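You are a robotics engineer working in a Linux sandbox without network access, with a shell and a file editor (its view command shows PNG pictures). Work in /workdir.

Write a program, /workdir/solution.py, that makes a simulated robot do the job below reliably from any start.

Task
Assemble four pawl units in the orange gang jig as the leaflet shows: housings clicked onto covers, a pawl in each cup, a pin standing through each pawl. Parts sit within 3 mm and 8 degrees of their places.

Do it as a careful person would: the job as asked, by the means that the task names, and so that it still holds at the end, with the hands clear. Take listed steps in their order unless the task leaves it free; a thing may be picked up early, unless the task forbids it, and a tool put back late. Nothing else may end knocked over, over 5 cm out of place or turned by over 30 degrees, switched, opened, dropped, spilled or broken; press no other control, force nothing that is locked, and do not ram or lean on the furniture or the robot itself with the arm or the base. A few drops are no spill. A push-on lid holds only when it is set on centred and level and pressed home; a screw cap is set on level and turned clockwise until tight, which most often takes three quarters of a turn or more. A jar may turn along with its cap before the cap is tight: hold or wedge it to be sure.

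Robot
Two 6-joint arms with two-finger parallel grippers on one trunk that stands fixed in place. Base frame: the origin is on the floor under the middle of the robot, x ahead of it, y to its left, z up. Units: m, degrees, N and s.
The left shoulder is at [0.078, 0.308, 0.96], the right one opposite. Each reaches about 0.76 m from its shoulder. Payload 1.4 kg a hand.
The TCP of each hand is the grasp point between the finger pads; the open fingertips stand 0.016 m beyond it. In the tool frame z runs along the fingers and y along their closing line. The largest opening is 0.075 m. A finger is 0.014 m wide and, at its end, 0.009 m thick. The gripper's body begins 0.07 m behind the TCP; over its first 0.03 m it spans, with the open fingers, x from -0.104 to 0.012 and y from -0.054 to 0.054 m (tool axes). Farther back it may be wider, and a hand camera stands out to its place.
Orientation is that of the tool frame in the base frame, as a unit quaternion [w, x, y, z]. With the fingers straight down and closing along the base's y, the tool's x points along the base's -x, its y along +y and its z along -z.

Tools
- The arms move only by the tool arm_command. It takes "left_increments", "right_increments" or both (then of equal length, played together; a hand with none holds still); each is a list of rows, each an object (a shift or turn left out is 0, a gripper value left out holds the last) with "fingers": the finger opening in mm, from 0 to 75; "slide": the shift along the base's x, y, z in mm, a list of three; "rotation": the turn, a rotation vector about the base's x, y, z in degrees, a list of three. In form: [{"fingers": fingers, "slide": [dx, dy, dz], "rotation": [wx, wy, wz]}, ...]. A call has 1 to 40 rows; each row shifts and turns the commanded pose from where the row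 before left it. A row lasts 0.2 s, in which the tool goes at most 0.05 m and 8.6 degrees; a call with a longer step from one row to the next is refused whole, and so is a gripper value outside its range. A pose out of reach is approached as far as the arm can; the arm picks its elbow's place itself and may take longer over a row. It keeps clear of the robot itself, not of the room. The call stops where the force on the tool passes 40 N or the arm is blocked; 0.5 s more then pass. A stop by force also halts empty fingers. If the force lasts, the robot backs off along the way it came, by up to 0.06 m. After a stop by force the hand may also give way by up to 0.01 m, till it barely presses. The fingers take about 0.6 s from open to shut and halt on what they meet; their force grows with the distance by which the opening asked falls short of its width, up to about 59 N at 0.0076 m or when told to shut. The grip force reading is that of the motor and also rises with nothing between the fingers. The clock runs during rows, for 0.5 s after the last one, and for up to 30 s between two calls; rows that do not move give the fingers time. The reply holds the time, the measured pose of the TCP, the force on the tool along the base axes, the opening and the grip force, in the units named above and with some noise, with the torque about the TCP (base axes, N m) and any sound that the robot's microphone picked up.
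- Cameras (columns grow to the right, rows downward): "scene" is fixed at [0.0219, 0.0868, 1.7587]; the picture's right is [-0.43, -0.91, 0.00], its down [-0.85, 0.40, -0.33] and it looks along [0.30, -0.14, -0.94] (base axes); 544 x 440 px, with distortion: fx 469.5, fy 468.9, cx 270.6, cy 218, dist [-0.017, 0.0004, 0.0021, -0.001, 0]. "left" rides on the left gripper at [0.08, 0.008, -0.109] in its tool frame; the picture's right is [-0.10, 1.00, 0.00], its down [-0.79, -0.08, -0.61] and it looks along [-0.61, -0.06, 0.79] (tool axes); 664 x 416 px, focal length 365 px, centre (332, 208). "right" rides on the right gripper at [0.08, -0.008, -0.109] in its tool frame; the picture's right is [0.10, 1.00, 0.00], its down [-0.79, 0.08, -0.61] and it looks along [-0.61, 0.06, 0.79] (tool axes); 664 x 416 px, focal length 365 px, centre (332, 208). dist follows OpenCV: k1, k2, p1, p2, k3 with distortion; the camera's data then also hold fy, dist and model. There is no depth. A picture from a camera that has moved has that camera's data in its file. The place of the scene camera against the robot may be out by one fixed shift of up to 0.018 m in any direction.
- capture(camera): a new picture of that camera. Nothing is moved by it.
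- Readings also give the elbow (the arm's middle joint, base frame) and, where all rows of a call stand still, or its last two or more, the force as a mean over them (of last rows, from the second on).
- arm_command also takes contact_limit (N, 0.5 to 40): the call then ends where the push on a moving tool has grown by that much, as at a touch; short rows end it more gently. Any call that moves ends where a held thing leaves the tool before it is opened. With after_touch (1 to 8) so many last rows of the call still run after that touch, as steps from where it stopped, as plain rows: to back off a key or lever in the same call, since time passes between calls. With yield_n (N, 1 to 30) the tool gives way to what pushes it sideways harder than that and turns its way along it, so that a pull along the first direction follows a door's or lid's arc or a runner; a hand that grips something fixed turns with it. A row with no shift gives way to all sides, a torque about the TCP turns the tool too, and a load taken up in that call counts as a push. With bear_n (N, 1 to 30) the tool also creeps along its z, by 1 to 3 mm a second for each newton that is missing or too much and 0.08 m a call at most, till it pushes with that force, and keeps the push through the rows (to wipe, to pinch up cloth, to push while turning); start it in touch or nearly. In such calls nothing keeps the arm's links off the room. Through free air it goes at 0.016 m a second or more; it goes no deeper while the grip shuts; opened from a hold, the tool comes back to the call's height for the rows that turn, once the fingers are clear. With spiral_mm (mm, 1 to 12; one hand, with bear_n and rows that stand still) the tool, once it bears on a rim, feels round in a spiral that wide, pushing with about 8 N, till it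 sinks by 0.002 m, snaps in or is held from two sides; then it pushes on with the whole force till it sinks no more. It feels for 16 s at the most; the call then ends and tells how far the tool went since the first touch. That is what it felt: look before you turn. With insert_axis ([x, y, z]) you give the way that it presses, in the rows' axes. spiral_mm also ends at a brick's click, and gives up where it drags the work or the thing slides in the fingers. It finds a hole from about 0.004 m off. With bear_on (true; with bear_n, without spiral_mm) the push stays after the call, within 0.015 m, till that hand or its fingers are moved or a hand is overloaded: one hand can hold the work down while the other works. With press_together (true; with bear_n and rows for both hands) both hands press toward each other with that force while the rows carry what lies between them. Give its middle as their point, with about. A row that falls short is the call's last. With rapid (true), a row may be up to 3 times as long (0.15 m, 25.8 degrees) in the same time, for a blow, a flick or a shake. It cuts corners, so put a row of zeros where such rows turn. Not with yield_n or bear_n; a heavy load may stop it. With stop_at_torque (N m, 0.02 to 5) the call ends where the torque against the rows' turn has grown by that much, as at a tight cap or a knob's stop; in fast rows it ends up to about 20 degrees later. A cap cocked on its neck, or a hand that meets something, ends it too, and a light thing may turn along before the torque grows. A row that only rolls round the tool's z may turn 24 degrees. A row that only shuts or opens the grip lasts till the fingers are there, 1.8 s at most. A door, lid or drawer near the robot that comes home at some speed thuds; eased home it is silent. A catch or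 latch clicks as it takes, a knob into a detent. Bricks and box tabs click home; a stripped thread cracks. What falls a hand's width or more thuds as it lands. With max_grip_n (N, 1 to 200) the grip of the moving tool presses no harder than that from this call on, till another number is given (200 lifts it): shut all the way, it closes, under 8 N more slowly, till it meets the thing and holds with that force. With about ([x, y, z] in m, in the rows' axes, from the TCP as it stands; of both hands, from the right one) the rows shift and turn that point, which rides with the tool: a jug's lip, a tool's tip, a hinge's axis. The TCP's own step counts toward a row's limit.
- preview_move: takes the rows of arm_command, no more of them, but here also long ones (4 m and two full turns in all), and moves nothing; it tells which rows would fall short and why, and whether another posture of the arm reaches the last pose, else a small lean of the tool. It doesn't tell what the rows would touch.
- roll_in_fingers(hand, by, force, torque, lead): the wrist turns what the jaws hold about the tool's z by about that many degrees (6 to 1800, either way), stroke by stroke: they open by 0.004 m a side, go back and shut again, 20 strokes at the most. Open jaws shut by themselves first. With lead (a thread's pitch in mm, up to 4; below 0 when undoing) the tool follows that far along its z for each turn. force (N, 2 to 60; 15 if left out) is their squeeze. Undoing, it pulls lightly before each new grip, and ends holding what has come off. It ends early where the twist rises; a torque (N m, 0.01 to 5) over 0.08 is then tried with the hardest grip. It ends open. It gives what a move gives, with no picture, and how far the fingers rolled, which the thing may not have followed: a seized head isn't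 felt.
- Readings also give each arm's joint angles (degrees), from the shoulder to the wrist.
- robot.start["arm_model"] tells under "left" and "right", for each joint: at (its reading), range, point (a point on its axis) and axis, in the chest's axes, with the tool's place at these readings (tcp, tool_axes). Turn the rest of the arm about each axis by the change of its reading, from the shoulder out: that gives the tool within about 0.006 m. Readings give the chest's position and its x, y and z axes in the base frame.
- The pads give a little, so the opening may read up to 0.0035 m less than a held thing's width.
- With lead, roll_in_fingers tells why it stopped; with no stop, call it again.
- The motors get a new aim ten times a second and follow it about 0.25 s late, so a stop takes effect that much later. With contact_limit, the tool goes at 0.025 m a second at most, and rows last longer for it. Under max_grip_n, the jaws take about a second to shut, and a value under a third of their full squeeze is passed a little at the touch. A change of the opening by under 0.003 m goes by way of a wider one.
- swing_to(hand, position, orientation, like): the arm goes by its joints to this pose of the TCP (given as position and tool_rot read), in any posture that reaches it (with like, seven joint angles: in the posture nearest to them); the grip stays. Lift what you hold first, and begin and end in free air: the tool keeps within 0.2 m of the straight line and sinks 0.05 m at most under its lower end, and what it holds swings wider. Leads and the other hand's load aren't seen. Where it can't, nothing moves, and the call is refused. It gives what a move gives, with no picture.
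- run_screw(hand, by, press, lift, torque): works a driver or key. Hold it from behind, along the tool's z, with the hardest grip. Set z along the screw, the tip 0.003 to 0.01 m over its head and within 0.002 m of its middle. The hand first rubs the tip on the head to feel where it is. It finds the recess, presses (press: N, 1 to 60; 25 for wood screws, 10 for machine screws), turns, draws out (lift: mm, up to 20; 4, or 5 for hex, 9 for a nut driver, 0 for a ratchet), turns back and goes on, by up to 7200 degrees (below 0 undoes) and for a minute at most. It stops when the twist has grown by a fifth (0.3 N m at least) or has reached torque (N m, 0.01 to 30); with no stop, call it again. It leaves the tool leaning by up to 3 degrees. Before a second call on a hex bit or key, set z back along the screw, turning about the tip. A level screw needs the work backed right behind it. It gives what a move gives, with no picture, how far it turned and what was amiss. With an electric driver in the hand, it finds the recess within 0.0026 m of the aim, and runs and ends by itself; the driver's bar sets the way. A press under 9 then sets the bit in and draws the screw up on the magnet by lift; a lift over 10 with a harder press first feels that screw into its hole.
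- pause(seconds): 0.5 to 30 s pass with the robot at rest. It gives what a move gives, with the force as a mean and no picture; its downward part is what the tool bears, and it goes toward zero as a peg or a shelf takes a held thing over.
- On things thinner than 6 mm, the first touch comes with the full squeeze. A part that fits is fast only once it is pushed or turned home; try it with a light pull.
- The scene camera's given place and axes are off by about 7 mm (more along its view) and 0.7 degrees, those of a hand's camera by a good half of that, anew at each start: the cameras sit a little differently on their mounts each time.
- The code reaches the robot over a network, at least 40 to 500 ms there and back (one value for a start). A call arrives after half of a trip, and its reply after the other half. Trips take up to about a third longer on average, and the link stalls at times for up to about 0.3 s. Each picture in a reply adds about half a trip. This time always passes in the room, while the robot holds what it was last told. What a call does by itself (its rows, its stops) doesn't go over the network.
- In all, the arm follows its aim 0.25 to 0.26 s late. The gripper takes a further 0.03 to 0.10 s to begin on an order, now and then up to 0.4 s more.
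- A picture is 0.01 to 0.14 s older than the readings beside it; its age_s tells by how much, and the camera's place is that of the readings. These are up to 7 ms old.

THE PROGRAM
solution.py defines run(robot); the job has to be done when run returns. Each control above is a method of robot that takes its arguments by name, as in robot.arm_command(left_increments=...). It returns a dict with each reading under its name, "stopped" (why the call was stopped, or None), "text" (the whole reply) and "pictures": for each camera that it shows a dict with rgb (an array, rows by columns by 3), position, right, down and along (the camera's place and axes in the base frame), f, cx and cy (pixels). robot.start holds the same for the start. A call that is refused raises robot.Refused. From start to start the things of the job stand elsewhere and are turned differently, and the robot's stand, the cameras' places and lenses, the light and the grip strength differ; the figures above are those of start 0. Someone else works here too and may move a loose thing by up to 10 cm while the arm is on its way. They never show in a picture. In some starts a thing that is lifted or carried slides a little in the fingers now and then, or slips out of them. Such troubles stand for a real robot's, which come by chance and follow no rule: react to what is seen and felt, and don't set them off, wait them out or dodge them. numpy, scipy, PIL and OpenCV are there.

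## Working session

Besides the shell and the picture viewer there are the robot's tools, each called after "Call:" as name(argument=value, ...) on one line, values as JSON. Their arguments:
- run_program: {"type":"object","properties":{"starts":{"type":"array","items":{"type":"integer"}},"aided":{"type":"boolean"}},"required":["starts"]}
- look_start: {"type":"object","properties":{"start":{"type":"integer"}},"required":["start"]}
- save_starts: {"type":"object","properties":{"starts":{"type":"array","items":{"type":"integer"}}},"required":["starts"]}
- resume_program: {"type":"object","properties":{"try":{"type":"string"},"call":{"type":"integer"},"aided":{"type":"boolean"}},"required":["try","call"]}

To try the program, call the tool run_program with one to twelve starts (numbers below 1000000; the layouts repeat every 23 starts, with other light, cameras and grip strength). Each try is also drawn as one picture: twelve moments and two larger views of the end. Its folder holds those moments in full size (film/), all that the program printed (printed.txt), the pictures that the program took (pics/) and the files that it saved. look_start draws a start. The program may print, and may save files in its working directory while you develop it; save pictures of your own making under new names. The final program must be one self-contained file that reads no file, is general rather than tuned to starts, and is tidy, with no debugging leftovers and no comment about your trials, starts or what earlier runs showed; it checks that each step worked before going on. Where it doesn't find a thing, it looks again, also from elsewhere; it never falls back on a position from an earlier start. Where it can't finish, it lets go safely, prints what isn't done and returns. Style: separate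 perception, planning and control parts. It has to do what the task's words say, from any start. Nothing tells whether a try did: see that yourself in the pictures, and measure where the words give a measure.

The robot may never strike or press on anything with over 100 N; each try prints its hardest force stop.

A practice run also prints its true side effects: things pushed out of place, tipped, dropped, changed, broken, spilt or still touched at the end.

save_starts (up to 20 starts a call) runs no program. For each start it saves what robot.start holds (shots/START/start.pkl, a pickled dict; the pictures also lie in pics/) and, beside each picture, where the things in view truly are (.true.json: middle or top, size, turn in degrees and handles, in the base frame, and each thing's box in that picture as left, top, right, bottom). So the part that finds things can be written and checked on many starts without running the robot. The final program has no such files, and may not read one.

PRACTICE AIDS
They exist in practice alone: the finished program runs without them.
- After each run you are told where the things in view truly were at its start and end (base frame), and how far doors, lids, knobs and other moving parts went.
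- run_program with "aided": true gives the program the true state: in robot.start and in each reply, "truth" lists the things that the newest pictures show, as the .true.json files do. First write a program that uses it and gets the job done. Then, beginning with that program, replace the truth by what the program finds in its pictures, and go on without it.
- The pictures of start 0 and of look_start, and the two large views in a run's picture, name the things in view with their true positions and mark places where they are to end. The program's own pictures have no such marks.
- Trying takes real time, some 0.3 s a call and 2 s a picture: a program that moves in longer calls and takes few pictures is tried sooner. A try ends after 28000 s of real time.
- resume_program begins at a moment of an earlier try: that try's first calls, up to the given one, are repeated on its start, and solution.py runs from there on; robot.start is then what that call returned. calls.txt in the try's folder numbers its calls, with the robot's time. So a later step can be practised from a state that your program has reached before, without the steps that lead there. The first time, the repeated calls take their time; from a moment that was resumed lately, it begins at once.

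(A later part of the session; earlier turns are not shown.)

```bash
cd /workdir; cat > tmp/t1.py <<'E'
import json,glob,pickle
for s in list(range(25))+[46,47]:
    T={}
    for f in glob.glob(f'shots/{s}/pics/*.true.json'):
        for t in json.load(open(f))['things']:
            T[(t['name'],tuple(t['centre']))]=t
    d=pickle.load(open(f'shots/{s}/start.pkl','rb'))
    print(s,'chest',d['chest position'],'scene',d['pictures']['scene']['position'], 'f',d['pictures']['left']['f'],d['pictures']['right']['f'],d['pictures']['left']['rgb'].shape, 'dist' in d['pictures']['left'])
    for n in sorted(set(k[0] for k in T)):
        print('   ',n,' '.join(f"({t['centre'][0]:.3f},{t['centre'][1]:.3f},{t['centre'][2]:.3f} y{t['yaw']:.0f} t{t['tilt']})" for k,t in T.items() if k[0]==n))
E
python3 tmp/t1.py
```

```text
0 chest [0.0, -0.0001, 0.9599] scene [0.0219 0.0868 1.7587] f 364.9 364.9 (416, 664, 3) False
    hub pawl (0.533,0.246,0.753 y-87 t0) (0.546,0.210,0.761 y-50 t0) (0.545,0.145,0.753 y13 t108) (0.527,0.117,0.755 y-167 t108)
    small cover (0.420,-0.370,0.750 y-161 t0) (0.339,-0.240,0.750 y128 t0) (0.448,-0.225,0.750 y179 t0) (0.539,-0.098,0.750 y11 t0)
    small housing (0.314,0.172,0.757 y9 t0) (0.309,0.324,0.757 y79 t0) (0.448,0.142,0.757 y19 t0) (0.412,0.278,0.757 y-90 t0)
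1 chest [0.0001, -0.0, 0.96] scene [0.1716 0.1113 1.8705] f 364.9 364.9 (416, 664, 3) False
    hub pawl (0.606,0.349,0.755 y-94 t44) (0.596,0.311,0.761 y-50 t0) (0.597,0.268,0.761 y-10 t0) (0.612,0.216,0.752 y57 t110)
    pivot pin (0.595,-0.084,0.760 y-90 t0) (0.595,-0.128,0.760 y-90 t0) (0.595,-0.172,0.760 y-90 t0)
    small cover (0.503,-0.092,0.750 y12 t0) (0.372,-0.157,0.750 y15 t0) (0.495,-0.205,0.750 y-21 t0) (0.662,-0.306,0.750 y23 t0)
    small housing (0.391,0.248,0.757 y-99 t0) (0.377,0.350,0.757 y6 t0) (0.516,0.301,0.757 y-3 t0) (0.466,0.456,0.757 y18 t0)
2 chest [-0.0, 0.0002, 0.9598] scene [0.1366 0.3461 1.7302] f 364.9 364.9 (416, 664, 3) False
    hub pawl (0.495,0.254,0.761 y-90 t0) (0.496,0.210,0.761 y-50 t0) (0.497,0.168,0.761 y-10 t0) (0.486,0.132,0.753 y10 t0)
    leaflet (0.667,0.048,0.873 y-93 t0)
    pivot pin (0.495,-0.184,0.760 y-90 t0) (0.495,-0.228,0.760 y-90 t0) (0.495,-0.272,0.760 y-90 t0)
    small cover (0.250,-0.191,0.750 y7 t0) (0.283,-0.315,0.750 y78 t0) (0.483,-0.083,0.750 y86 t0) (0.401,-0.300,0.750 y98 t0)
    small housing (0.348,0.326,0.757 y-17 t0) (0.260,0.165,0.757 y79 t0) (0.495,0.015,0.757 y-4 t0) (0.478,0.357,0.757 y59 t0)
3 chest [0.0001, -0.0001, 0.96] scene [0.054  0.942  1.1758] f 364.9 364.9 (416, 664, 3) False
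    hub pawl (0.495,0.404,0.761 y-90 t0) (0.496,0.360,0.761 y-50 t0) (0.497,0.318,0.761 y-10 t0) (0.484,0.273,0.757 y19 t46)
    pivot pin (0.495,-0.034,0.760 y-90 t0) (0.495,-0.078,0.760 y-90 t0) (0.495,-0.122,0.760 y-90 t0) (0.495,-0.166,0.760 y-90 t0)
    small cover (0.323,-0.147,0.750 y83 t0) (0.352,-0.253,0.750 y-13 t0) (0.433,-0.042,0.750 y-159 t0) (0.489,-0.290,0.750 y-116 t0)
    small housing (0.365,0.323,0.757 y123 t0) (0.243,0.305,0.757 y-70 t0) (0.411,0.484,0.757 y-98 t0) (0.579,0.476,0.757 y75 t0)
4 chest [0.0, 0.0001, 0.96] scene [0.4427 1.0231 1.1345] f 364.9 364.9 (416, 664, 3) False
    hub pawl (0.559,0.405,0.753 y-90 t0) (0.533,0.374,0.756 y146 t90) (0.547,0.318,0.761 y-10 t0) (0.548,0.262,0.753 y29 t0)
    pivot pin (0.545,-0.122,0.760 y-90 t0) (0.545,-0.166,0.760 y-90 t0)
    small cover (0.707,-0.208,0.750 y-173 t0) (0.359,-0.050,0.750 y113 t0) (0.471,-0.053,0.750 y-153 t0) (0.542,-0.262,0.750 y-178 t0)
    small housing (0.284,0.273,0.757 y-164 t0) (0.311,0.444,0.757 y-33 t0) (0.429,0.281,0.757 y-5 t0) (0.455,0.431,0.757 y-48 t0)
5 chest [-0.0, -0.0001, 0.96] scene [ 0.2293 -0.0581  1.8179] f 364.9 364.9 (416, 664, 3) False
    hub pawl (0.583,0.296,0.753 y-96 t0) (0.596,0.260,0.761 y-50 t0) (0.582,0.212,0.753 y-31 t0) (0.583,0.171,0.756 y34 t31)
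    pivot pin (0.595,-0.178,0.760 y-90 t0)
    small cover (0.583,-0.052,0.750 y90 t0) (0.390,-0.268,0.750 y-158 t0) (0.507,-0.257,0.750 y125 t0) (0.385,-0.136,0.750 y122 t0)
    small housing (0.371,0.241,0.757 y-12 t0) (0.403,0.436,0.757 y-41 t0) (0.501,0.241,0.757 y-5 t0) (0.584,0.414,0.757 y-163 t0)
6 chest [-0.0001, -0.0001, 0.9602] scene [0.0137 0.8048 1.0946] f 364.9 364.9 (416, 664, 3) False
    hub pawl (0.545,0.304,0.761 y-90 t0) (0.546,0.260,0.761 y-50 t0) (0.559,0.228,0.753 y-35 t108) (0.560,0.162,0.752 y68 t110)
    leaflet (0.694,-0.114,0.873 y-83 t0)
    pivot pin (0.545,-0.222,0.760 y-90 t0)
    small cover (0.319,-0.154,0.750 y30 t0) (0.319,-0.313,0.750 y43 t0) (0.422,-0.215,0.750 y93 t0) (0.450,-0.374,0.750 y94 t0)
    small housing (0.307,0.184,0.757 y129 t0) (0.293,0.323,0.757 y-129 t0) (0.649,0.332,0.757 y74 t0) (0.444,0.261,0.757 y103 t0)
7 chest [-0.0, 0.0001, 0.96] scene [0.3457 0.892  1.0645] f 364.9 364.9 (416, 664, 3) False
    hub pawl (0.558,0.299,0.755 y-90 t35) (0.546,0.260,0.761 y-50 t0) (0.533,0.220,0.757 y-16 t38) (0.547,0.175,0.761 y30 t0)
    pivot pin (0.545,-0.134,0.760 y-90 t0) (0.545,-0.178,0.760 y-90 t0) (0.545,-0.222,0.760 y-90 t0) (0.545,-0.266,0.760 y-90 t0)
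    small cover (0.308,-0.145,0.750 y-175 t0) (0.334,-0.394,0.750 y-54 t0) (0.442,-0.222,0.750 y154 t0) (0.654,-0.273,0.750 y-56 t0)
    small housing (0.396,0.220,0.757 y53 t0) (0.307,0.379,0.757 y152 t0) (0.537,0.096,0.757 y103 t0) (0.422,0.376,0.757 y180 t0)
8 chest [-0.0001, 0.0, 0.96] scene [-0.132   0.6776  1.9075] f 364.9 364.9 (416, 664, 3) False
    hub pawl (0.547,0.125,0.761 y30 t0)
    leaflet (0.728,-0.078,0.873 y-83 t0)
    pivot pin (0.545,-0.184,0.760 y-90 t0) (0.545,-0.228,0.760 y-90 t0) (0.545,-0.272,0.760 y-90 t0) (0.545,-0.316,0.760 y-90 t0)
    small cover (0.331,-0.263,0.750 y93 t0) (0.314,-0.420,0.750 y73 t0) (0.453,-0.183,0.750 y-126 t0) (0.424,-0.384,0.750 y-47 t0)
    small housing (0.336,0.137,0.757 y120 t0) (0.413,0.320,0.757 y-173 t0) (0.465,0.134,0.757 y-177 t0) (0.708,0.285,0.757 y158 t0)
9 chest [-0.0002, -0.0001, 0.9599] scene [ 0.014  -0.3651  1.6751] f 364.9 364.9 (416, 664, 3) False
    hub pawl (0.557,0.297,0.753 y-92 t0) (0.546,0.260,0.761 y-50 t0) (0.547,0.218,0.761 y-10 t0) (0.547,0.163,0.753 y24 t0)
    pivot pin (0.545,-0.134,0.760 y-90 t0) (0.545,-0.178,0.760 y-90 t0) (0.545,-0.222,0.760 y-90 t0)
    small cover (0.468,-0.343,0.750 y-160 t0) (0.346,-0.225,0.750 y29 t0) (0.552,0.074,0.750 y180 t0) (0.707,-0.282,0.750 y-87 t0)
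    small housing (0.410,0.358,0.757 y75 t0) (0.561,0.420,0.757 y7 t0) (0.442,0.210,0.757 y2 t0) (0.330,0.209,0.757 y-172 t0)
10 chest [0.0, 0.0, 0.96] scene [0.2606 0.9215 1.1342] f 364.9 364.9 (416, 664, 3) False
    hub pawl (0.557,0.298,0.753 y-94 t0) (0.535,0.264,0.758 y-59 t34) (0.535,0.215,0.753 y-23 t0) (0.556,0.160,0.752 y40 t110)
    small cover (0.315,-0.131,0.750 y172 t0) (0.357,-0.230,0.750 y-164 t0) (0.466,-0.212,0.750 y105 t0) (0.547,-0.403,0.750 y179 t0)
    small housing (0.390,0.204,0.757 y10 t0) (0.336,0.323,0.757 y126 t0) (0.558,0.036,0.757 y-86 t0) (0.456,0.315,0.757 y177 t0)
11 chest [-0.0, 0.0, 0.96] scene [0.1958 0.9594 1.1168] f 364.9 364.9 (416, 664, 3) False
    hub pawl (0.495,0.354,0.761 y-90 t0) (0.488,0.324,0.756 y118 t90) (0.497,0.268,0.761 y-10 t0) (0.497,0.225,0.761 y30 t0)
    pivot pin (0.495,-0.084,0.760 y-90 t0) (0.495,-0.128,0.760 y-90 t0) (0.495,-0.172,0.760 y-90 t0) (0.495,-0.216,0.760 y-90 t0)
    small cover (0.386,-0.346,0.750 y-46 t0) (0.337,-0.211,0.750 y-147 t0) (0.494,-0.012,0.750 y-112 t0) (0.386,-0.092,0.750 y16 t0)
    small housing (0.272,0.230,0.757 y-3 t0) (0.381,0.422,0.757 y152 t0) (0.419,0.229,0.757 y90 t0) (0.612,0.436,0.757 y67 t0)
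12 chest [-0.0, 0.0001, 0.96] scene [-0.0798  0.2807  1.6679] f 364.9 364.9 (416, 664, 3) False
    hub pawl (0.595,0.254,0.761 y-90 t0) (0.596,0.210,0.761 y-50 t0) (0.597,0.168,0.761 y-10 t0) (0.597,0.125,0.761 y30 t0)
    small cover (0.363,-0.201,0.750 y-173 t0) (0.663,-0.314,0.750 y24 t0) (0.462,-0.239,0.750 y-11 t0) (0.455,-0.392,0.750 y-174 t0)
    small housing (0.332,0.184,0.757 y-105 t0) (0.457,0.145,0.757 y163 t0) (0.562,0.389,0.757 y-74 t0) (0.391,0.355,0.757 y-82 t0)
13 chest [-0.0, 0.0, 0.9599] scene [-0.2713  0.6834  1.7732] f 364.9 364.9 (416, 664, 3) False
    hub pawl (0.496,0.210,0.761 y-50 t0) (0.497,0.168,0.761 y-10 t0) (0.501,0.113,0.755 y23 t49)
    small cover (0.259,-0.180,0.750 y2 t0) (0.481,-0.405,0.750 y175 t0) (0.477,-0.081,0.750 y-53 t0) (0.314,-0.316,0.750 y-155 t0)
    small housing (0.328,0.192,0.757 y174 t0) (0.270,0.353,0.757 y-41 t0) (0.630,0.272,0.757 y-78 t0) (0.414,0.379,0.757 y115 t0)
14 chest [-0.0001, 0.0, 0.9602] scene [0.186  0.8775 1.1034] f 364.9 364.9 (416, 664, 3) False
    hub pawl (0.557,0.305,0.753 y-94 t0) (0.546,0.260,0.761 y-50 t0) (0.547,0.218,0.761 y-10 t0) (0.557,0.156,0.753 y58 t109)
    pivot pin (0.545,-0.134,0.760 y-90 t0) (0.545,-0.178,0.760 y-90 t0) (0.545,-0.266,0.760 y-90 t0)
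    small cover (0.434,-0.409,0.750 y8 t0) (0.321,-0.245,0.750 y-92 t0) (0.433,-0.167,0.750 y-43 t0) (0.696,-0.283,0.750 y5 t0)
    small housing (0.336,0.242,0.757 y-150 t0) (0.459,0.237,0.757 y174 t0) (0.324,0.363,0.757 y-178 t0) (0.450,0.399,0.757 y140 t0)
15 chest [-0.0, 0.0, 0.96] scene [0.1963 0.2322 1.8147] f 364.9 364.9 (416, 664, 3) False
    hub pawl (0.531,0.353,0.753 y-88 t0) (0.546,0.310,0.761 y-50 t0) (0.547,0.268,0.761 y-10 t0) (0.555,0.216,0.755 y41 t45)
    small cover (0.334,-0.097,0.750 y111 t0) (0.342,-0.254,0.750 y-62 t0) (0.531,0.017,0.750 y-176 t0) (0.458,-0.353,0.750 y-136 t0)
    small housing (0.332,0.264,0.757 y-178 t0) (0.372,0.451,0.757 y-118 t0) (0.453,0.222,0.757 y107 t0) (0.661,0.338,0.757 y-8 t0)
16 chest [0.0, 0.0, 0.9601] scene [0.2218 0.8278 1.0731] f 364.9 364.9 (416, 664, 3) False
    hub pawl (0.545,0.254,0.761 y-90 t0) (0.546,0.211,0.761 y-50 t0) (0.557,0.174,0.753 y1 t0) (0.558,0.118,0.753 y45 t0)
    pivot pin (0.545,-0.184,0.760 y-90 t0) (0.545,-0.228,0.760 y-90 t0) (0.545,-0.272,0.760 y-90 t0) (0.545,-0.316,0.760 y-90 t0)
    small cover (0.422,-0.474,0.750 y18 t0) (0.348,-0.369,0.750 y-93 t0) (0.383,-0.262,0.750 y-24 t0) (0.702,-0.295,0.750 y92 t0)
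    small housing (0.346,0.152,0.757 y-9 t0) (0.307,0.296,0.757 y-22 t0) (0.469,0.128,0.757 y146 t0) (0.429,0.318,0.757 y172 t0)
17 chest [0.0001, -0.0, 0.9601] scene [0.0119 1.0624 1.6313] f 364.9 364.9 (416, 664, 3) False
    hub pawl (0.530,0.342,0.753 y-68 t108) (0.546,0.310,0.761 y-50 t0) (0.547,0.268,0.761 y-8 t0) (0.546,0.212,0.753 y26 t0)
    pivot pin (0.545,-0.084,0.760 y-90 t0) (0.545,-0.128,0.760 y-90 t0) (0.545,-0.172,0.760 y-90 t0) (0.545,-0.216,0.760 y-90 t0)
    small cover (0.316,-0.159,0.750 y14 t0) (0.442,-0.287,0.750 y-39 t0) (0.436,-0.145,0.750 y20 t0) (0.633,-0.236,0.750 y-152 t0)
    small housing (0.334,0.245,0.757 y37 t0) (0.572,0.066,0.757 y-168 t0) (0.326,0.420,0.757 y-160 t0) (0.446,0.396,0.757 y44 t0)
18 chest [0.0, 0.0, 0.96] scene [0.0491 0.0825 2.1229] f 364.9 364.9 (416, 664, 3) False
    hub pawl (0.545,0.393,0.757 y-98 t35) (0.546,0.360,0.761 y-50 t0) (0.559,0.333,0.753 y-27 t108) (0.547,0.275,0.761 y30 t0)
    pivot pin (0.545,-0.078,0.760 y-90 t0) (0.545,-0.122,0.760 y-90 t0) (0.545,-0.166,0.760 y-90 t0)
    small cover (0.319,-0.051,0.750 y65 t0) (0.322,-0.165,0.750 y-170 t0) (0.451,-0.229,0.750 y-85 t0) (0.442,-0.079,0.750 y111 t0)
    small housing (0.459,0.523,0.757 y-92 t0) (0.342,0.385,0.757 y-53 t0) (0.535,0.072,0.757 y-175 t0) (0.653,0.449,0.757 y-108 t0)
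19 chest [0.0, -0.0001, 0.96] scene [-0.1469  0.6671  1.3681] f 364.9 364.9 (416, 664, 3) False
    hub pawl (0.556,0.346,0.753 y-94 t0) (0.531,0.298,0.752 y-39 t110) (0.547,0.268,0.761 y-10 t0) (0.548,0.211,0.753 y32 t0)
    pivot pin (0.545,-0.084,0.760 y-90 t0) (0.545,-0.128,0.760 y-90 t0) (0.545,-0.172,0.760 y-90 t0) (0.545,-0.216,0.760 y-90 t0)
    small cover (0.290,-0.119,0.750 y-33 t0) (0.359,-0.290,0.750 y-100 t0) (0.422,-0.152,0.750 y-42 t0) (0.558,0.028,0.750 y31 t0)
    small housing (0.331,0.247,0.757 y-14 t0) (0.314,0.362,0.757 y-107 t0) (0.447,0.260,0.757 y17 t0) (0.430,0.434,0.757 y-97 t0)
20 chest [0.0001, -0.0001, 0.96] scene [-0.483   0.7085  1.4018] f 364.9 364.9 (416, 664, 3) False
    hub pawl (0.605,0.297,0.755 y-101 t43) (0.596,0.260,0.761 y-50 t0) (0.597,0.218,0.761 y-10 t0) (0.612,0.170,0.752 y77 t110)
    pivot pin (0.595,-0.134,0.760 y-90 t0) (0.595,-0.222,0.760 y-90 t0) (0.595,-0.266,0.760 y-90 t0)
    small cover (0.444,-0.111,0.750 y83 t1) (0.369,-0.237,0.750 y66 t0) (0.474,-0.220,0.750 y-89 t0) (0.502,-0.373,0.750 y80 t0)
    small housing (0.364,0.163,0.757 y93 t0) (0.338,0.402,0.757 y80 t0) (0.767,0.279,0.757 y-166 t0) (0.469,0.322,0.757 y1 t0)
21 chest [-0.0002, -0.0001, 0.96] scene [-0.0617  0.8751  1.0691] f 364.9 364.9 (416, 664, 3) False
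    hub pawl (0.545,0.304,0.761 y-90 t0) (0.546,0.260,0.761 y-50 t0) (0.547,0.218,0.761 y-10 t0) (0.545,0.162,0.753 y22 t0)
    small cover (0.451,-0.192,0.750 y-175 t0) (0.344,-0.172,0.750 y106 t0) (0.644,-0.329,0.750 y16 t0) (0.444,-0.296,0.750 y-77 t0)
    small housing (0.617,0.400,0.757 y81 t0) (0.321,0.393,0.757 y-176 t0) (0.334,0.241,0.757 y-90 t0) (0.453,0.349,0.757 y113 t0)
22 chest [0.0001, -0.0, 0.96] scene [-0.053   0.8411  1.0864] f 364.9 364.9 (416, 664, 3) False
    hub pawl (0.482,0.252,0.753 y-91 t0) (0.496,0.210,0.761 y-50 t0) (0.497,0.168,0.761 y-10 t0) (0.481,0.109,0.755 y-143 t107)
    leaflet (0.678,-0.133,0.873 y-90 t0)
    pivot pin (0.495,-0.184,0.760 y-90 t0) (0.495,-0.228,0.760 y-90 t0) (0.495,-0.272,0.760 y-90 t0)
    small cover (0.478,0.031,0.750 y35 t0) (0.304,-0.433,0.750 y-114 t0) (0.378,-0.226,0.750 y104 t0) (0.476,-0.437,0.750 y-67 t0)
    small housing (0.252,0.122,0.757 y-143 t0) (0.271,0.251,0.757 y-123 t0) (0.395,0.195,0.757 y168 t0) (0.545,0.339,0.757 y4 t0)
23 chest [0.0001, -0.0, 0.96] scene [0.3692 0.8541 1.1765] f 364.9 364.9 (416, 664, 3) False
    hub pawl (0.533,0.246,0.753 y-87 t0) (0.546,0.210,0.761 y-50 t0) (0.545,0.145,0.753 y13 t108) (0.527,0.117,0.755 y-167 t108)
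    pivot pin (0.545,-0.184,0.760 y-90 t0) (0.545,-0.228,0.760 y-90 t0) (0.545,-0.272,0.760 y-90 t0) (0.545,-0.316,0.760 y-90 t0)
    small cover (0.420,-0.370,0.750 y-161 t0) (0.339,-0.240,0.750 y128 t0) (0.448,-0.225,0.750 y179 t0) (0.539,-0.098,0.750 y11 t0)
    small housing (0.314,0.172,0.757 y9 t0) (0.309,0.324,0.757 y79 t0) (0.448,0.142,0.757 y19 t0) (0.412,0.278,0.757 y-90 t0)
24 chest [-0.0001, 0.0, 0.9602] scene [0.1589 0.0838 1.8678] f 364.9 364.9 (416, 664, 3) False
    hub pawl (0.606,0.349,0.755 y-94 t44) (0.596,0.310,0.761 y-50 t0) (0.597,0.268,0.761 y-10 t0) (0.612,0.216,0.752 y57 t110)
    pivot pin (0.595,-0.084,0.760 y-90 t0) (0.595,-0.128,0.760 y-90 t0) (0.595,-0.172,0.760 y-90 t0)
    small cover (0.503,-0.093,0.750 y12 t0) (0.372,-0.157,0.750 y15 t0) (0.495,-0.205,0.750 y-21 t0) (0.662,-0.306,0.750 y23 t0)
    small housing (0.391,0.248,0.757 y-99 t0) (0.377,0.350,0.757 y6 t0) (0.516,0.301,0.757 y-3 t0) (0.466,0.455,0.757 y18 t0)
46 chest [-0.0, 0.0001, 0.9598] scene [0.1286 0.8471 1.07  ] f 364.9 364.9 (416, 664, 3) False
    hub pawl (0.533,0.246,0.753 y-87 t0) (0.546,0.210,0.761 y-50 t0) (0.545,0.145,0.753 y13 t108) (0.527,0.117,0.755 y-167 t108)
    pivot pin (0.545,-0.184,0.760 y-90 t0) (0.545,-0.228,0.760 y-90 t0) (0.545,-0.272,0.760 y-90 t0) (0.545,-0.316,0.760 y-90 t0)
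    small cover (0.420,-0.370,0.750 y-161 t0) (0.339,-0.240,0.750 y128 t0) (0.448,-0.225,0.750 y179 t0) (0.539,-0.098,0.750 y11 t0)
    small housing (0.314,0.172,0.757 y9 t0) (0.309,0.324,0.757 y79 t0) (0.448,0.142,0.757 y19 t0) (0.412,0.278,0.757 y-90 t0)
47 chest [0.0001, 0.0001, 0.9601] scene [0.1907 0.2474 1.8601] f 364.9 364.9 (416, 664, 3) False
    hub pawl (0.606,0.349,0.755 y-94 t44) (0.596,0.310,0.761 y-50 t0) (0.597,0.268,0.761 y-10 t0) (0.612,0.216,0.752 y57 t110)
    pivot pin (0.595,-0.128,0.760 y-90 t0) (0.595,-0.172,0.760 y-90 t0)
    small cover (0.503,-0.093,0.750 y12 t0) (0.372,-0.157,0.750 y15 t0) (0.495,-0.205,0.750 y-21 t0) (0.662,-0.306,0.750 y23 t0)
    small housing (0.391,0.248,0.757 y-99 t0) (0.377,0.350,0.757 y6 t0) (0.516,0.301,0.757 y-3 t0) (0.466,0.455,0.757 y18 t0)
```

```bash
cd /workdir; cat shots/3/pics/000_scene.true.json | python3 -m json.tool --compact | tr '{' '\n' | grep -E "pin|pawl"; cat shots/2/pics/*.true.json | tr '{' '\n' | grep leaflet; mkdir -p dev; cat > dev/base0.py <<'E'
import numpy as np, pickle, time
from scipy.spatial.transform import Rotation as Rot
def q2R(q): return Rot.from_quat([q[1],q[2],q[3],q[0]]).as_matrix()
DOWN=np.diag([-1.,1.,-1.])
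def rz(d): return Rot.from_euler('z',d,degrees=True).as_matrix()
def ry(d): return Rot.from_euler('y',d,degrees=True).as_matrix()
def rx(d): return Rot.from_euler('x',d,degrees=True).as_matrix()
LOG=[]
class Arm:
    def __init__(s,robot,side):
        s.r=robot; s.side=side; s.last=robot.start
        s.cp=s.p.copy(); s.cR=s.R.copy()
    @property
    def p(s): return np.array(s.last[s.side+'_position'])
    @property
    def R(s): return q2R(s.last[s.side+'_tool_rot'])
    def cmd(s,rows,**k):
        s.last=s.r.arm_command(**{s.side+'_increments':rows},**k)
        return s.last
    def go(s,p,R=None,fingers=None,step=0.04,**k):
        R=s.cR if R is None else R
        d=np.array(p)-s.cp; w=Rot.from_matrix(R@s.cR.T).as_rotvec(degrees=True)
        n=max(1,int(np.ceil(max(np.linalg.norm(d)/step,np.linalg.norm(w)/8))))
        rows=[{'slide':list(d/n*1000),'rotation':list(w/n)} for i in range(n)]
        if fingers is not None: rows[0]['fingers']=fingers
        s.cmd(rows,**k); s.cp=np.array(p,float); s.cR=R
        print(s.side,'cmd',np.round(s.cp,4),'err mm',np.round((s.p-s.cp)*1000,1),'rot',np.round(Rot.from_matrix(s.R@R.T).as_rotvec(degrees=True),2),'F',s.last[s.side+'_wrist_force'],'t',s.last['time'],s.last['stopped'],list(s.last['pictures']))
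        return s.last
    def shot(s,tag=''):
        r=s.r.capture(camera=s.side); s.last=r
        LOG.append((tag,s.side,r)); return r
def save():
    pickle.dump(LOG,open('log.pkl','wb'))
E
cat > dev/e1.py <<'E'
def run(robot):
    L=Arm(robot,'left'); Rr=Arm(robot,'right')
    print(dir(robot))
    r=L.go([0.40,0.25,0.92],DOWN); print(r['text']); print(r.keys()); r=L.shot(); print(r['text']); print(r.keys())
    L.go([0.54,0.19,0.83]); L.shot('pawls')
    L.go([0.54,0.14,0.79]); L.shot('pawls')
    L.go([0.54,0.23,0.79]); L.shot('pawls')
    L.go([0.45,0.14,0.80]); L.shot('housing')
    L.go([0.41,0.28,0.80]); L.shot('housing')
    L.go([0.38,0.0,0.88]); L.shot('jig')
    L.go([0.38,0.0,0.82]); L.shot('jig')
    L.go([0.45,0.0,0.92],ry(-30)@DOWN); L.shot('leaflet')
    L.go([0.56,0.0,0.92],ry(-30)@DOWN); L.shot('leaflet')
    L.go([0.35,0.35,0.95],DOWN)
    Rr.go([0.4,-0.3,0.92],DOWN); Rr.shot()
    Rr.go([0.45,-0.225,0.79]); Rr.shot('cover')
    Rr.go([0.34,-0.24,0.79]); Rr.shot('cover')
    Rr.go([0.54,-0.25,0.80]); Rr.shot('pins')
    save()
E
cat dev/base0.py dev/e1.py > solution.py
```

```text
"name":"hub pawl","centre":[0.495,0.404,0.761],"size":[0.016,0.015,0.01],"yaw":-90.0,"tilt":0,"foot_top_z":[0.756,0.766],"box":[135,308,146,318]},
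"name":"pivot pin","centre":[0.495,-0.034,0.76],"size":[0.005,0.005,0.025],"yaw":-90.0,"tilt":0,"foot_top_z":[0.748,0.773]},
"name":"hub pawl","centre":[0.496,0.36,0.761],"size":[0.016,0.015,0.01],"yaw":-50.0,"tilt":0,"foot_top_z":[0.756,0.766],"box":[154,294,164,304]},
"name":"pivot pin","centre":[0.495,-0.078,0.76],"size":[0.005,0.005,0.025],"yaw":-90.0,"tilt":0,"foot_top_z":[0.748,0.773]},
"name":"hub pawl","centre":[0.497,0.318,0.761],"size":[0.016,0.015,0.01],"yaw":-10.0,"tilt":0,"foot_top_z":[0.756,0.766],"box":[169,283,180,292]},
"name":"pivot pin","centre":[0.495,-0.122,0.76],"size":[0.005,0.005,0.025],"yaw":-90.0,"tilt":0,"foot_top_z":[0.748,0.773]},
"name":"hub pawl","centre":[0.484,0.273,0.757],"size":[0.016,0.015,0.01],"yaw":19.0,"tilt":46,"foot_top_z":[0.748,0.766],"box":[189,275,199,284]},
"name":"pivot pin","centre":[0.495,-0.166,0.76],"size":[0.005,0.005,0.025],"yaw":-90.0,"tilt":0,"foot_top_z":[0.748,0.773]},
"name": "leaflet", "centre": [0.667, 0.048, 0.873], "size": [0.42, 0.193, 0.265], "yaw": -93.0, "tilt": 0, "foot_top_z": [0.74, 1.005], "box": [0, 297, 108, 416]}]}
"name": "leaflet", "centre": [0.667, 0.048, 0.873], "size": [0.42, 0.193, 0.265], "yaw": -93.0, "tilt": 0, "foot_top_z": [0.74, 1.005], "box": [326, 234, 664, 416]}]}
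"name": "leaflet", "centre": [0.667, 0.048, 0.873], "size": [0.42, 0.193, 0.265], "yaw": -93.0, "tilt": 0, "foot_top_z": [0.74, 1.005], "box": [-6, 39, 199, 305]}]}
```

Call:
run_program(starts=[0], aided=true)

```text
start 0: the program ran to its end; ended at 31 s after 29 calls; force stops 0; side effects: none; picture: runs/004_start0/film.png
truly, at the start (base frame, m): small cover middle [0.42, -0.37, 0.75], turned -161.0 degrees; hub pawl middle [0.533, 0.246, 0.753], turned -87.0 degrees; small cover middle [0.339, -0.24, 0.75], turned 128.0 degrees; hub pawl middle [0.546, 0.21, 0.761], turned -50.0 degrees; small cover middle [0.448, -0.225, 0.75], turned 179.0 degrees; hub pawl middle [0.545, 0.145, 0.753], turned 13.0 degrees; small cover middle [0.539, -0.098, 0.75], turned 11.0 degrees; hub pawl middle [0.527, 0.117, 0.755], turned -167.0 degrees; small housing middle [0.314, 0.172, 0.757], turned 9.0 degrees; small housing middle [0.309, 0.324, 0.757], turned 79.0 degrees; small housing middle [0.448, 0.142, 0.757], turned 19.0 degrees; small housing middle [0.412, 0.278, 0.757], turned -90.0 degrees
truly, at the end (base frame, m): hub pawl middle [0.533, 0.246, 0.753], turned -87.0 degrees; pivot pin middle [0.545, -0.184, 0.76], turned -90.0 degrees; small cover middle [0.339, -0.24, 0.75], turned 128.0 degrees; hub pawl middle [0.546, 0.21, 0.761], turned -50.0 degrees; pivot pin middle [0.545, -0.228, 0.76], turned -90.0 degrees; small cover middle [0.46, -0.296, 0.75], turned 177.0 degrees; hub pawl middle [0.545, 0.145, 0.753], turned 13.0 degrees; pivot pin middle [0.545, -0.272, 0.76], turned -90.0 degrees; small cover middle [0.539, -0.098, 0.75], turned 11.0 degrees; hub pawl middle [0.527, 0.117, 0.755], turned -167.0 degrees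; pivot pin middle [0.545, -0.316, 0.76], turned -90.0 degrees; small housing middle [0.314, 0.172, 0.757], turned 9.0 degrees; small housing middle [0.309, 0.324, 0.757], turned 79.0 degrees; small housing middle [0.448, 0.142, 0.757], turned 19.0 degrees; small housing middle [0.412, 0.278, 0.757], turned -90.0 degrees; leaflet middle [0.738, -0.064, 0.873], turned -99.0 degrees
tion: [0.2304, -0.4956, 1.0066]
right_tool_rot: [0.0, 0.001, 1.0, -0.008]
right_wrist_force: [-0.1, 0.5, -0.8]
right_wrist_torque: [-0.03, 0.02, 0.0]
right_width: 0.0749
right_grasp_force: 0.0
right_joint angles: [-41.9, 3.6, 0.0, 94.8, 81.0, 90.7, -41.8]
right_elbow: [0.0856, -0.3247, 1.2209]
left joints allow a turn about the tool's z of: [130.0, -110.0]
chest position: [0.0, -0.0001, 0.9599]
chest axes: [[1.0, 0.0, 0.0], [0.0, 1.0, 0.0], [0.0, 0.0, 1.0]]
dict_keys(['stopped', 'text', 'time', 'left_position', 'left_tool_rot', 'left_wrist_force', 'left_wrist_torque', 'left_width', 'left_grasp_force', 'left_joint angles', 'left_elbow', 'right_position', 'right_tool_rot', 'right_wrist_force', 'right_wrist_torque', 'right_width', 'right_grasp_force', 'right_joint angles', 'right_elbow', "left joints allow a turn about the tool's z of", 'chest position', 'chest axes', 'truth', 'pictures'])
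taken
dict_keys(['stopped', 'text', 'taken', 'truth', 'pictures'])
left cmd [0.54 0.19 0.83] err mm [18.8 -0.9 10.4] rot [-1.61 -7.57  0.  ] F [-1.5, 0.6, -0.1] t 4.2 None []
left cmd [0.54 0.14 0.79] err mm [-3.1 18.6 15. ] rot [-0.69 -2.52 -0.23] F [0.7, -0.3, -0.8] t 5.7 None []
left cmd [0.54 0.23 0.79] err mm [-15.5  20.5  18.3] rot [0. 0. 0.] F [5.2, 0.2, -0.3] t 7.4 None []
left cmd [0.45 0.14 0.8 ] err mm [-16.5  24.8  19.2] rot [ 0.    0.34 -0.11] F [6.0, -1.5, -0.7] t 9.4 None []
left cmd [0.41 0.28 0.8 ] err mm [-12.9  24.6  17.7] rot [0.11 0.11 0.  ] F [1.4, -1.0, 0.5] t 11.3 None []
left cmd [0.38 0.   0.88] err mm [-12.8  21.3  19.4] rot [-0.46 -0.23 -0.11] F [-4.1, 4.2, -1.3] t 14.0 None []
left cmd [0.38 0.   0.82] err mm [-13.3  19.5  21.3] rot [-0.57 -0.23 -0.23] F [0.7, -0.4, 1.5] t 15.7 None []
left cmd [0.45 0.   0.92] err mm [-15.5  23.6  13.5] rot [0.46 0.68 0.48] F [-1.9, 2.0, -0.5] t 17.6 None []
left cmd [0.56 0.   0.92] err mm [-13.1  18.5  23.1] rot [-0.61 -1.21  0.07] F [-5.5, 3.4, -2.0] t 19.4 None []
left cmd [0.35 0.35 0.95] err mm [-10.7  21.7  18.1] rot [ 0.34 -0.34 -0.23] F [-0.6, 0.0, -1.1] t 22.7 None []
right cmd [ 0.4  -0.3   0.92] err mm [-0.6 -1.8 -1. ] rot [0.34 0.11 0.  ] F [-3.9, -0.5, 0.3] t 24.9 None []
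right cmd [ 0.45  -0.225  0.79 ] err mm [1.8 0.2 2.9] rot [0.34 0.23 0.  ] F [-3.3, -1.5, -0.9] t 26.9 None []
right cmd [ 0.34 -0.24  0.79] err mm [1.5 0.4 1. ] rot [ 0.46  0.46 -0.11] F [4.0, -0.3, -1.7] t 28.6 None []
right cmd [ 0.54 -0.25  0.8 ] err mm [5.1 2.3 1.7] rot [ 0.34 -1.15 -0.11] F [-4.8, -0.1, 0.6] t 31.0 None []
```

```bash
cd /workdir; ls -R runs/004_start0 | head -100; head -40 runs/004_start0/printed.txt; cat runs/004_start0/calls.txt
```

```text
runs/004_start0:
calls.txt
film
film.png
log.pkl
pics
printed.txt
solution.py

runs/004_start0/film:
00_0s.png
01_6s.png
02_6s.png
03_11s.png
04_11s.png
05_18s.png
06_18s.png
07_25s.png
08_25s.png
09_31s.png
10_31s.png
11_31s.png

runs/004_start0/pics:
000_left.json
000_left.png
000_right.json
000_right.png
000_scene.json
000_scene.png
002_left.json
002_left.png
004_left.json
004_left.png
007_left.json
007_left.png
009_left.json
009_left.png
011_left.json
011_left.png
014_left.json
014_left.png
016_left.json
016_left.png
018_left.json
018_left.png
021_left.json
021_left.png
023_left.json
023_left.png
027_right.json
027_right.png
029_right.json
029_right.png
031_right.json
031_right.png
034_right.json
034_right.png
['Refused', '__class__', '__delattr__', '__dict__', '__dir__', '__doc__', '__eq__', '__firstlineno__', '__format__', '__ge__', '__getattr__', '__getattribute__', '__getstate__', '__gt__', '__hash__', '__init__', '__init_subclass__', '__le__', '__lt__', '__module__', '__ne__', '__new__', '__reduce__', '__reduce_ex__', '__repr__', '__setattr__', '__sizeof__', '__static_attributes__', '__str__', '__subclasshook__', '__weakref__', '_answer', '_n', 'start']
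left cmd [0.4  0.25 0.92] err mm [-1.2  0.   3. ] rot [0.   0.   0.11] F [-5.0, 0.6, -0.9] t 1.9 None []
time: 1.9
left_position: [0.3988, 0.25, 0.923]
left_tool_rot: [0.0, -0.001, 1.0, 0.0]
left_wrist_force: [-5.0, 0.6, -0.9]
left_wrist_torque: [0.03, 0.01, -0.05]
left_width: 0.0749
left_grasp_force: 0.1
left_joint angles: [7.4, 26.0, 0.0, 85.6, 68.4, 90.0, 7.5]
left_elbow: [0.1952, 0.2835, 1.1969]
right_position: [0.2304, -0.4956, 1.0066]
right_tool_rot: [0.0, 0.001, 1.0, -0.008]
right_wrist_force: [-0.1, 0.5, -0.8]
right_wrist_torque: [-0.03, 0.02, 0.0]
right_width: 0.0749
right_grasp_force: 0.0
right_joint angles: [-41.9, 3.6, 0.0, 94.8, 81.0, 90.7, -41.8]
right_elbow: [0.0856, -0.3247, 1.2209]
left joints allow a turn about the tool's z of: [130.0, -110.0]
chest position: [0.0, -0.0001, 0.9599]
chest axes: [[1.0, 0.0, 0.0], [0.0, 1.0, 0.0], [0.0, 0.0, 1.0]]
dict_keys(['stopped', 'text', 'time', 'left_position', 'left_tool_rot', 'left_wrist_force', 'left_wrist_torque', 'left_width', 'left_grasp_force', 'left_joint angles', 'left_elbow', 'right_position', 'right_tool_rot', 'right_wrist_force', 'right_wrist_torque', 'right_width', 'right_grasp_force', 'right_joint angles', 'right_elbow', "left joints allow a turn about the tool's z of", 'chest position', 'chest axes', 'truth', 'pictures'])
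taken
dict_keys(['stopped', 'text', 'taken', 'truth', 'pictures'])
left cmd [0.54 0.19 0.83] err mm [18.8 -0.9 10.4] rot [-1.61 -7.57  0.  ] F [-1.5, 0.6, -0.1] t 4.2 None []
left cmd [0.54 0.14 0.79] err mm [-3.1 18.6 15. ] rot [-0.69 -2.52 -0.23] F [0.7, -0.3, -0.8] t 5.7 None []
left cmd [0.54 0.23 0.79] err mm [-15.5  20.5  18.3] rot [0. 0. 0.] F [5.2, 0.2, -0.3] t 7.4 None []
left cmd [0.45 0.14 0.8 ] err mm [-16.5  24.8  19.2] rot [ 0.    0.34 -0.11] F [6.0, -1.5, -0.7] t 9.4 None []
left cmd [0.41 0.28 0.8 ] err mm [-12.9  24.6  17.7] rot [0.11 0.11 0.  ] F [1.4, -1.0, 0.5] t 11.3 None []
left cmd [0.38 0.   0.88] err mm [-12.8  21.3  19.4] rot [-0.46 -0.23 -0.11] F [-4.1, 4.2, -1.3] t 14.0 None []
left cmd [0.38 0.   0.82] err mm [-13.3  19.5  21.3] rot [-0.57 -0.23 -0.23] F [0.7, -0.4, 1.5] t 15.7 None []
left cmd [0.45 0.   0.92] err mm [-15.5  23.6  13.5] rot [0.46 0.68 0.48] F [-1.9, 2.0, -0.5] t 17.6 None []
left cmd [0.56 0.   0.92] err mm [-13.1  18.5  23.1] rot [-0.61 -1.21  0.07] F [-5.5, 3.4, -2.0] t 19.4 None []
left cmd [0.35 0.35 0.95] err mm [-10.7  21.7  18.1] rot [ 0.34 -0.34 -0.23] F [-0.6, 0.0, -1.1] t 22.7 None []
right cmd [ 0.4  -0.3   0.92] err mm [-0.6 -1.8 -1. ] rot [0.34 0.11 0.  ] F [-3.9, -0.5, 0.3] t 24.9 None []
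right cmd [ 0.45  -0.225  0.79 ] err mm [1.8 0.2 2.9] rot [0.34 0.23 0.  ] F [-3.3, -1.5, -0.9] t 26.9 None []
right cmd [ 0.34 -0.24  0.79] err mm [1.5 0.4 1. ] rot [ 0.46  0.46 -0.11] F [4.0, -0.3, -1.7] t 28.6 None []
right cmd [ 0.54 -0.25  0.8 ] err mm [5.1 2.3 1.7] rot [ 0.34 -1.15 -0.11] F [-4.8, -0.1, 0.6] t 31.0 None []
1 1.9 s arm_command
2 2.1 s capture
3 4.2 s arm_command
4 4.5 s capture
5 5.7 s arm_command
6 6.0 s capture
7 7.4 s arm_command
8 7.7 s capture
9 9.4 s arm_command
10 9.6 s capture
11 11.3 s arm_command
12 11.5 s capture
13 14.0 s arm_command
14 14.2 s capture
15 15.7 s arm_command
16 15.9 s capture
17 17.6 s arm_command
18 17.9 s capture
19 19.4 s arm_command
20 19.6 s capture
21 22.7 s arm_command
22 24.9 s arm_command
23 25.2 s capture
24 26.9 s arm_command
25 27.1 s capture
26 28.6 s arm_command
27 28.9 s capture
28 31.0 s arm_command
29 31.2 s capture
```

View /workdir/runs/004_start0/film.png

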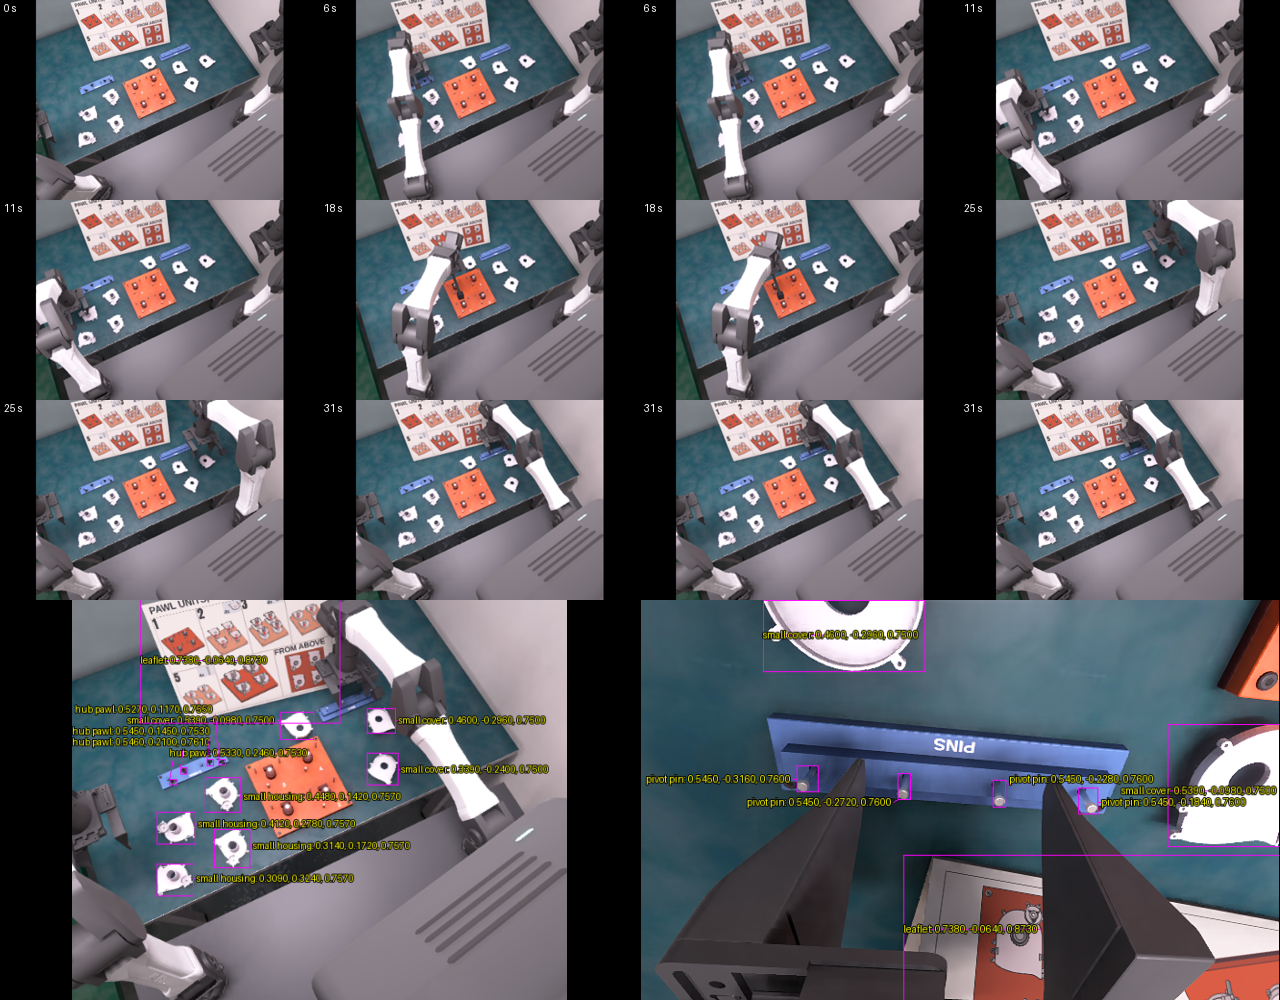

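```bash
cd /workdir; cat > dev/mont.py <<'E'
import sys,cv2,numpy as np
def mont(ims,cols,out,scale=1,labels=None):
    h=max(i.shape[0] for i in ims); w=max(i.shape[1] for i in ims)
    L=[]
    for k,i in enumerate(ims):
        if i.ndim==2: i=cv2.cvtColor(i,cv2.COLOR_GRAY2BGR)
        c=np.zeros((h,w,3),np.uint8); c[:i.shape[0],:i.shape[1]]=i
        if scale!=1: c=cv2.resize(c,None,fx=scale,fy=scale,interpolation=cv2.INTER_CUBIC if scale>1 else cv2.INTER_AREA)
        if labels: cv2.putText(c,str(labels[k]),(4,16),0,0.5,(0,255,255),1)
        L.append(c)
    while len(L)%cols: L.append(np.zeros_like(L[0]))
    cv2.imwrite(out,np.vstack([np.hstack(L[i:i+cols]) for i in range(0,len(L),cols)]))
if __name__=='__main__':
    cols=int(sys.argv[1]); sc=float(sys.argv[2]); fs=sys.argv[3:]
    mont([cv2.imread(f) for f in fs],cols,'tmp/m.png',sc,[f.split('/')[-1] for f in fs])
E
P=runs/004_start0/pics; python3 dev/mont.py 3 1 $P/00[2479]_left.png $P/01*_left.png $P/02*png $P/03*png
```

```text
(no output)
```

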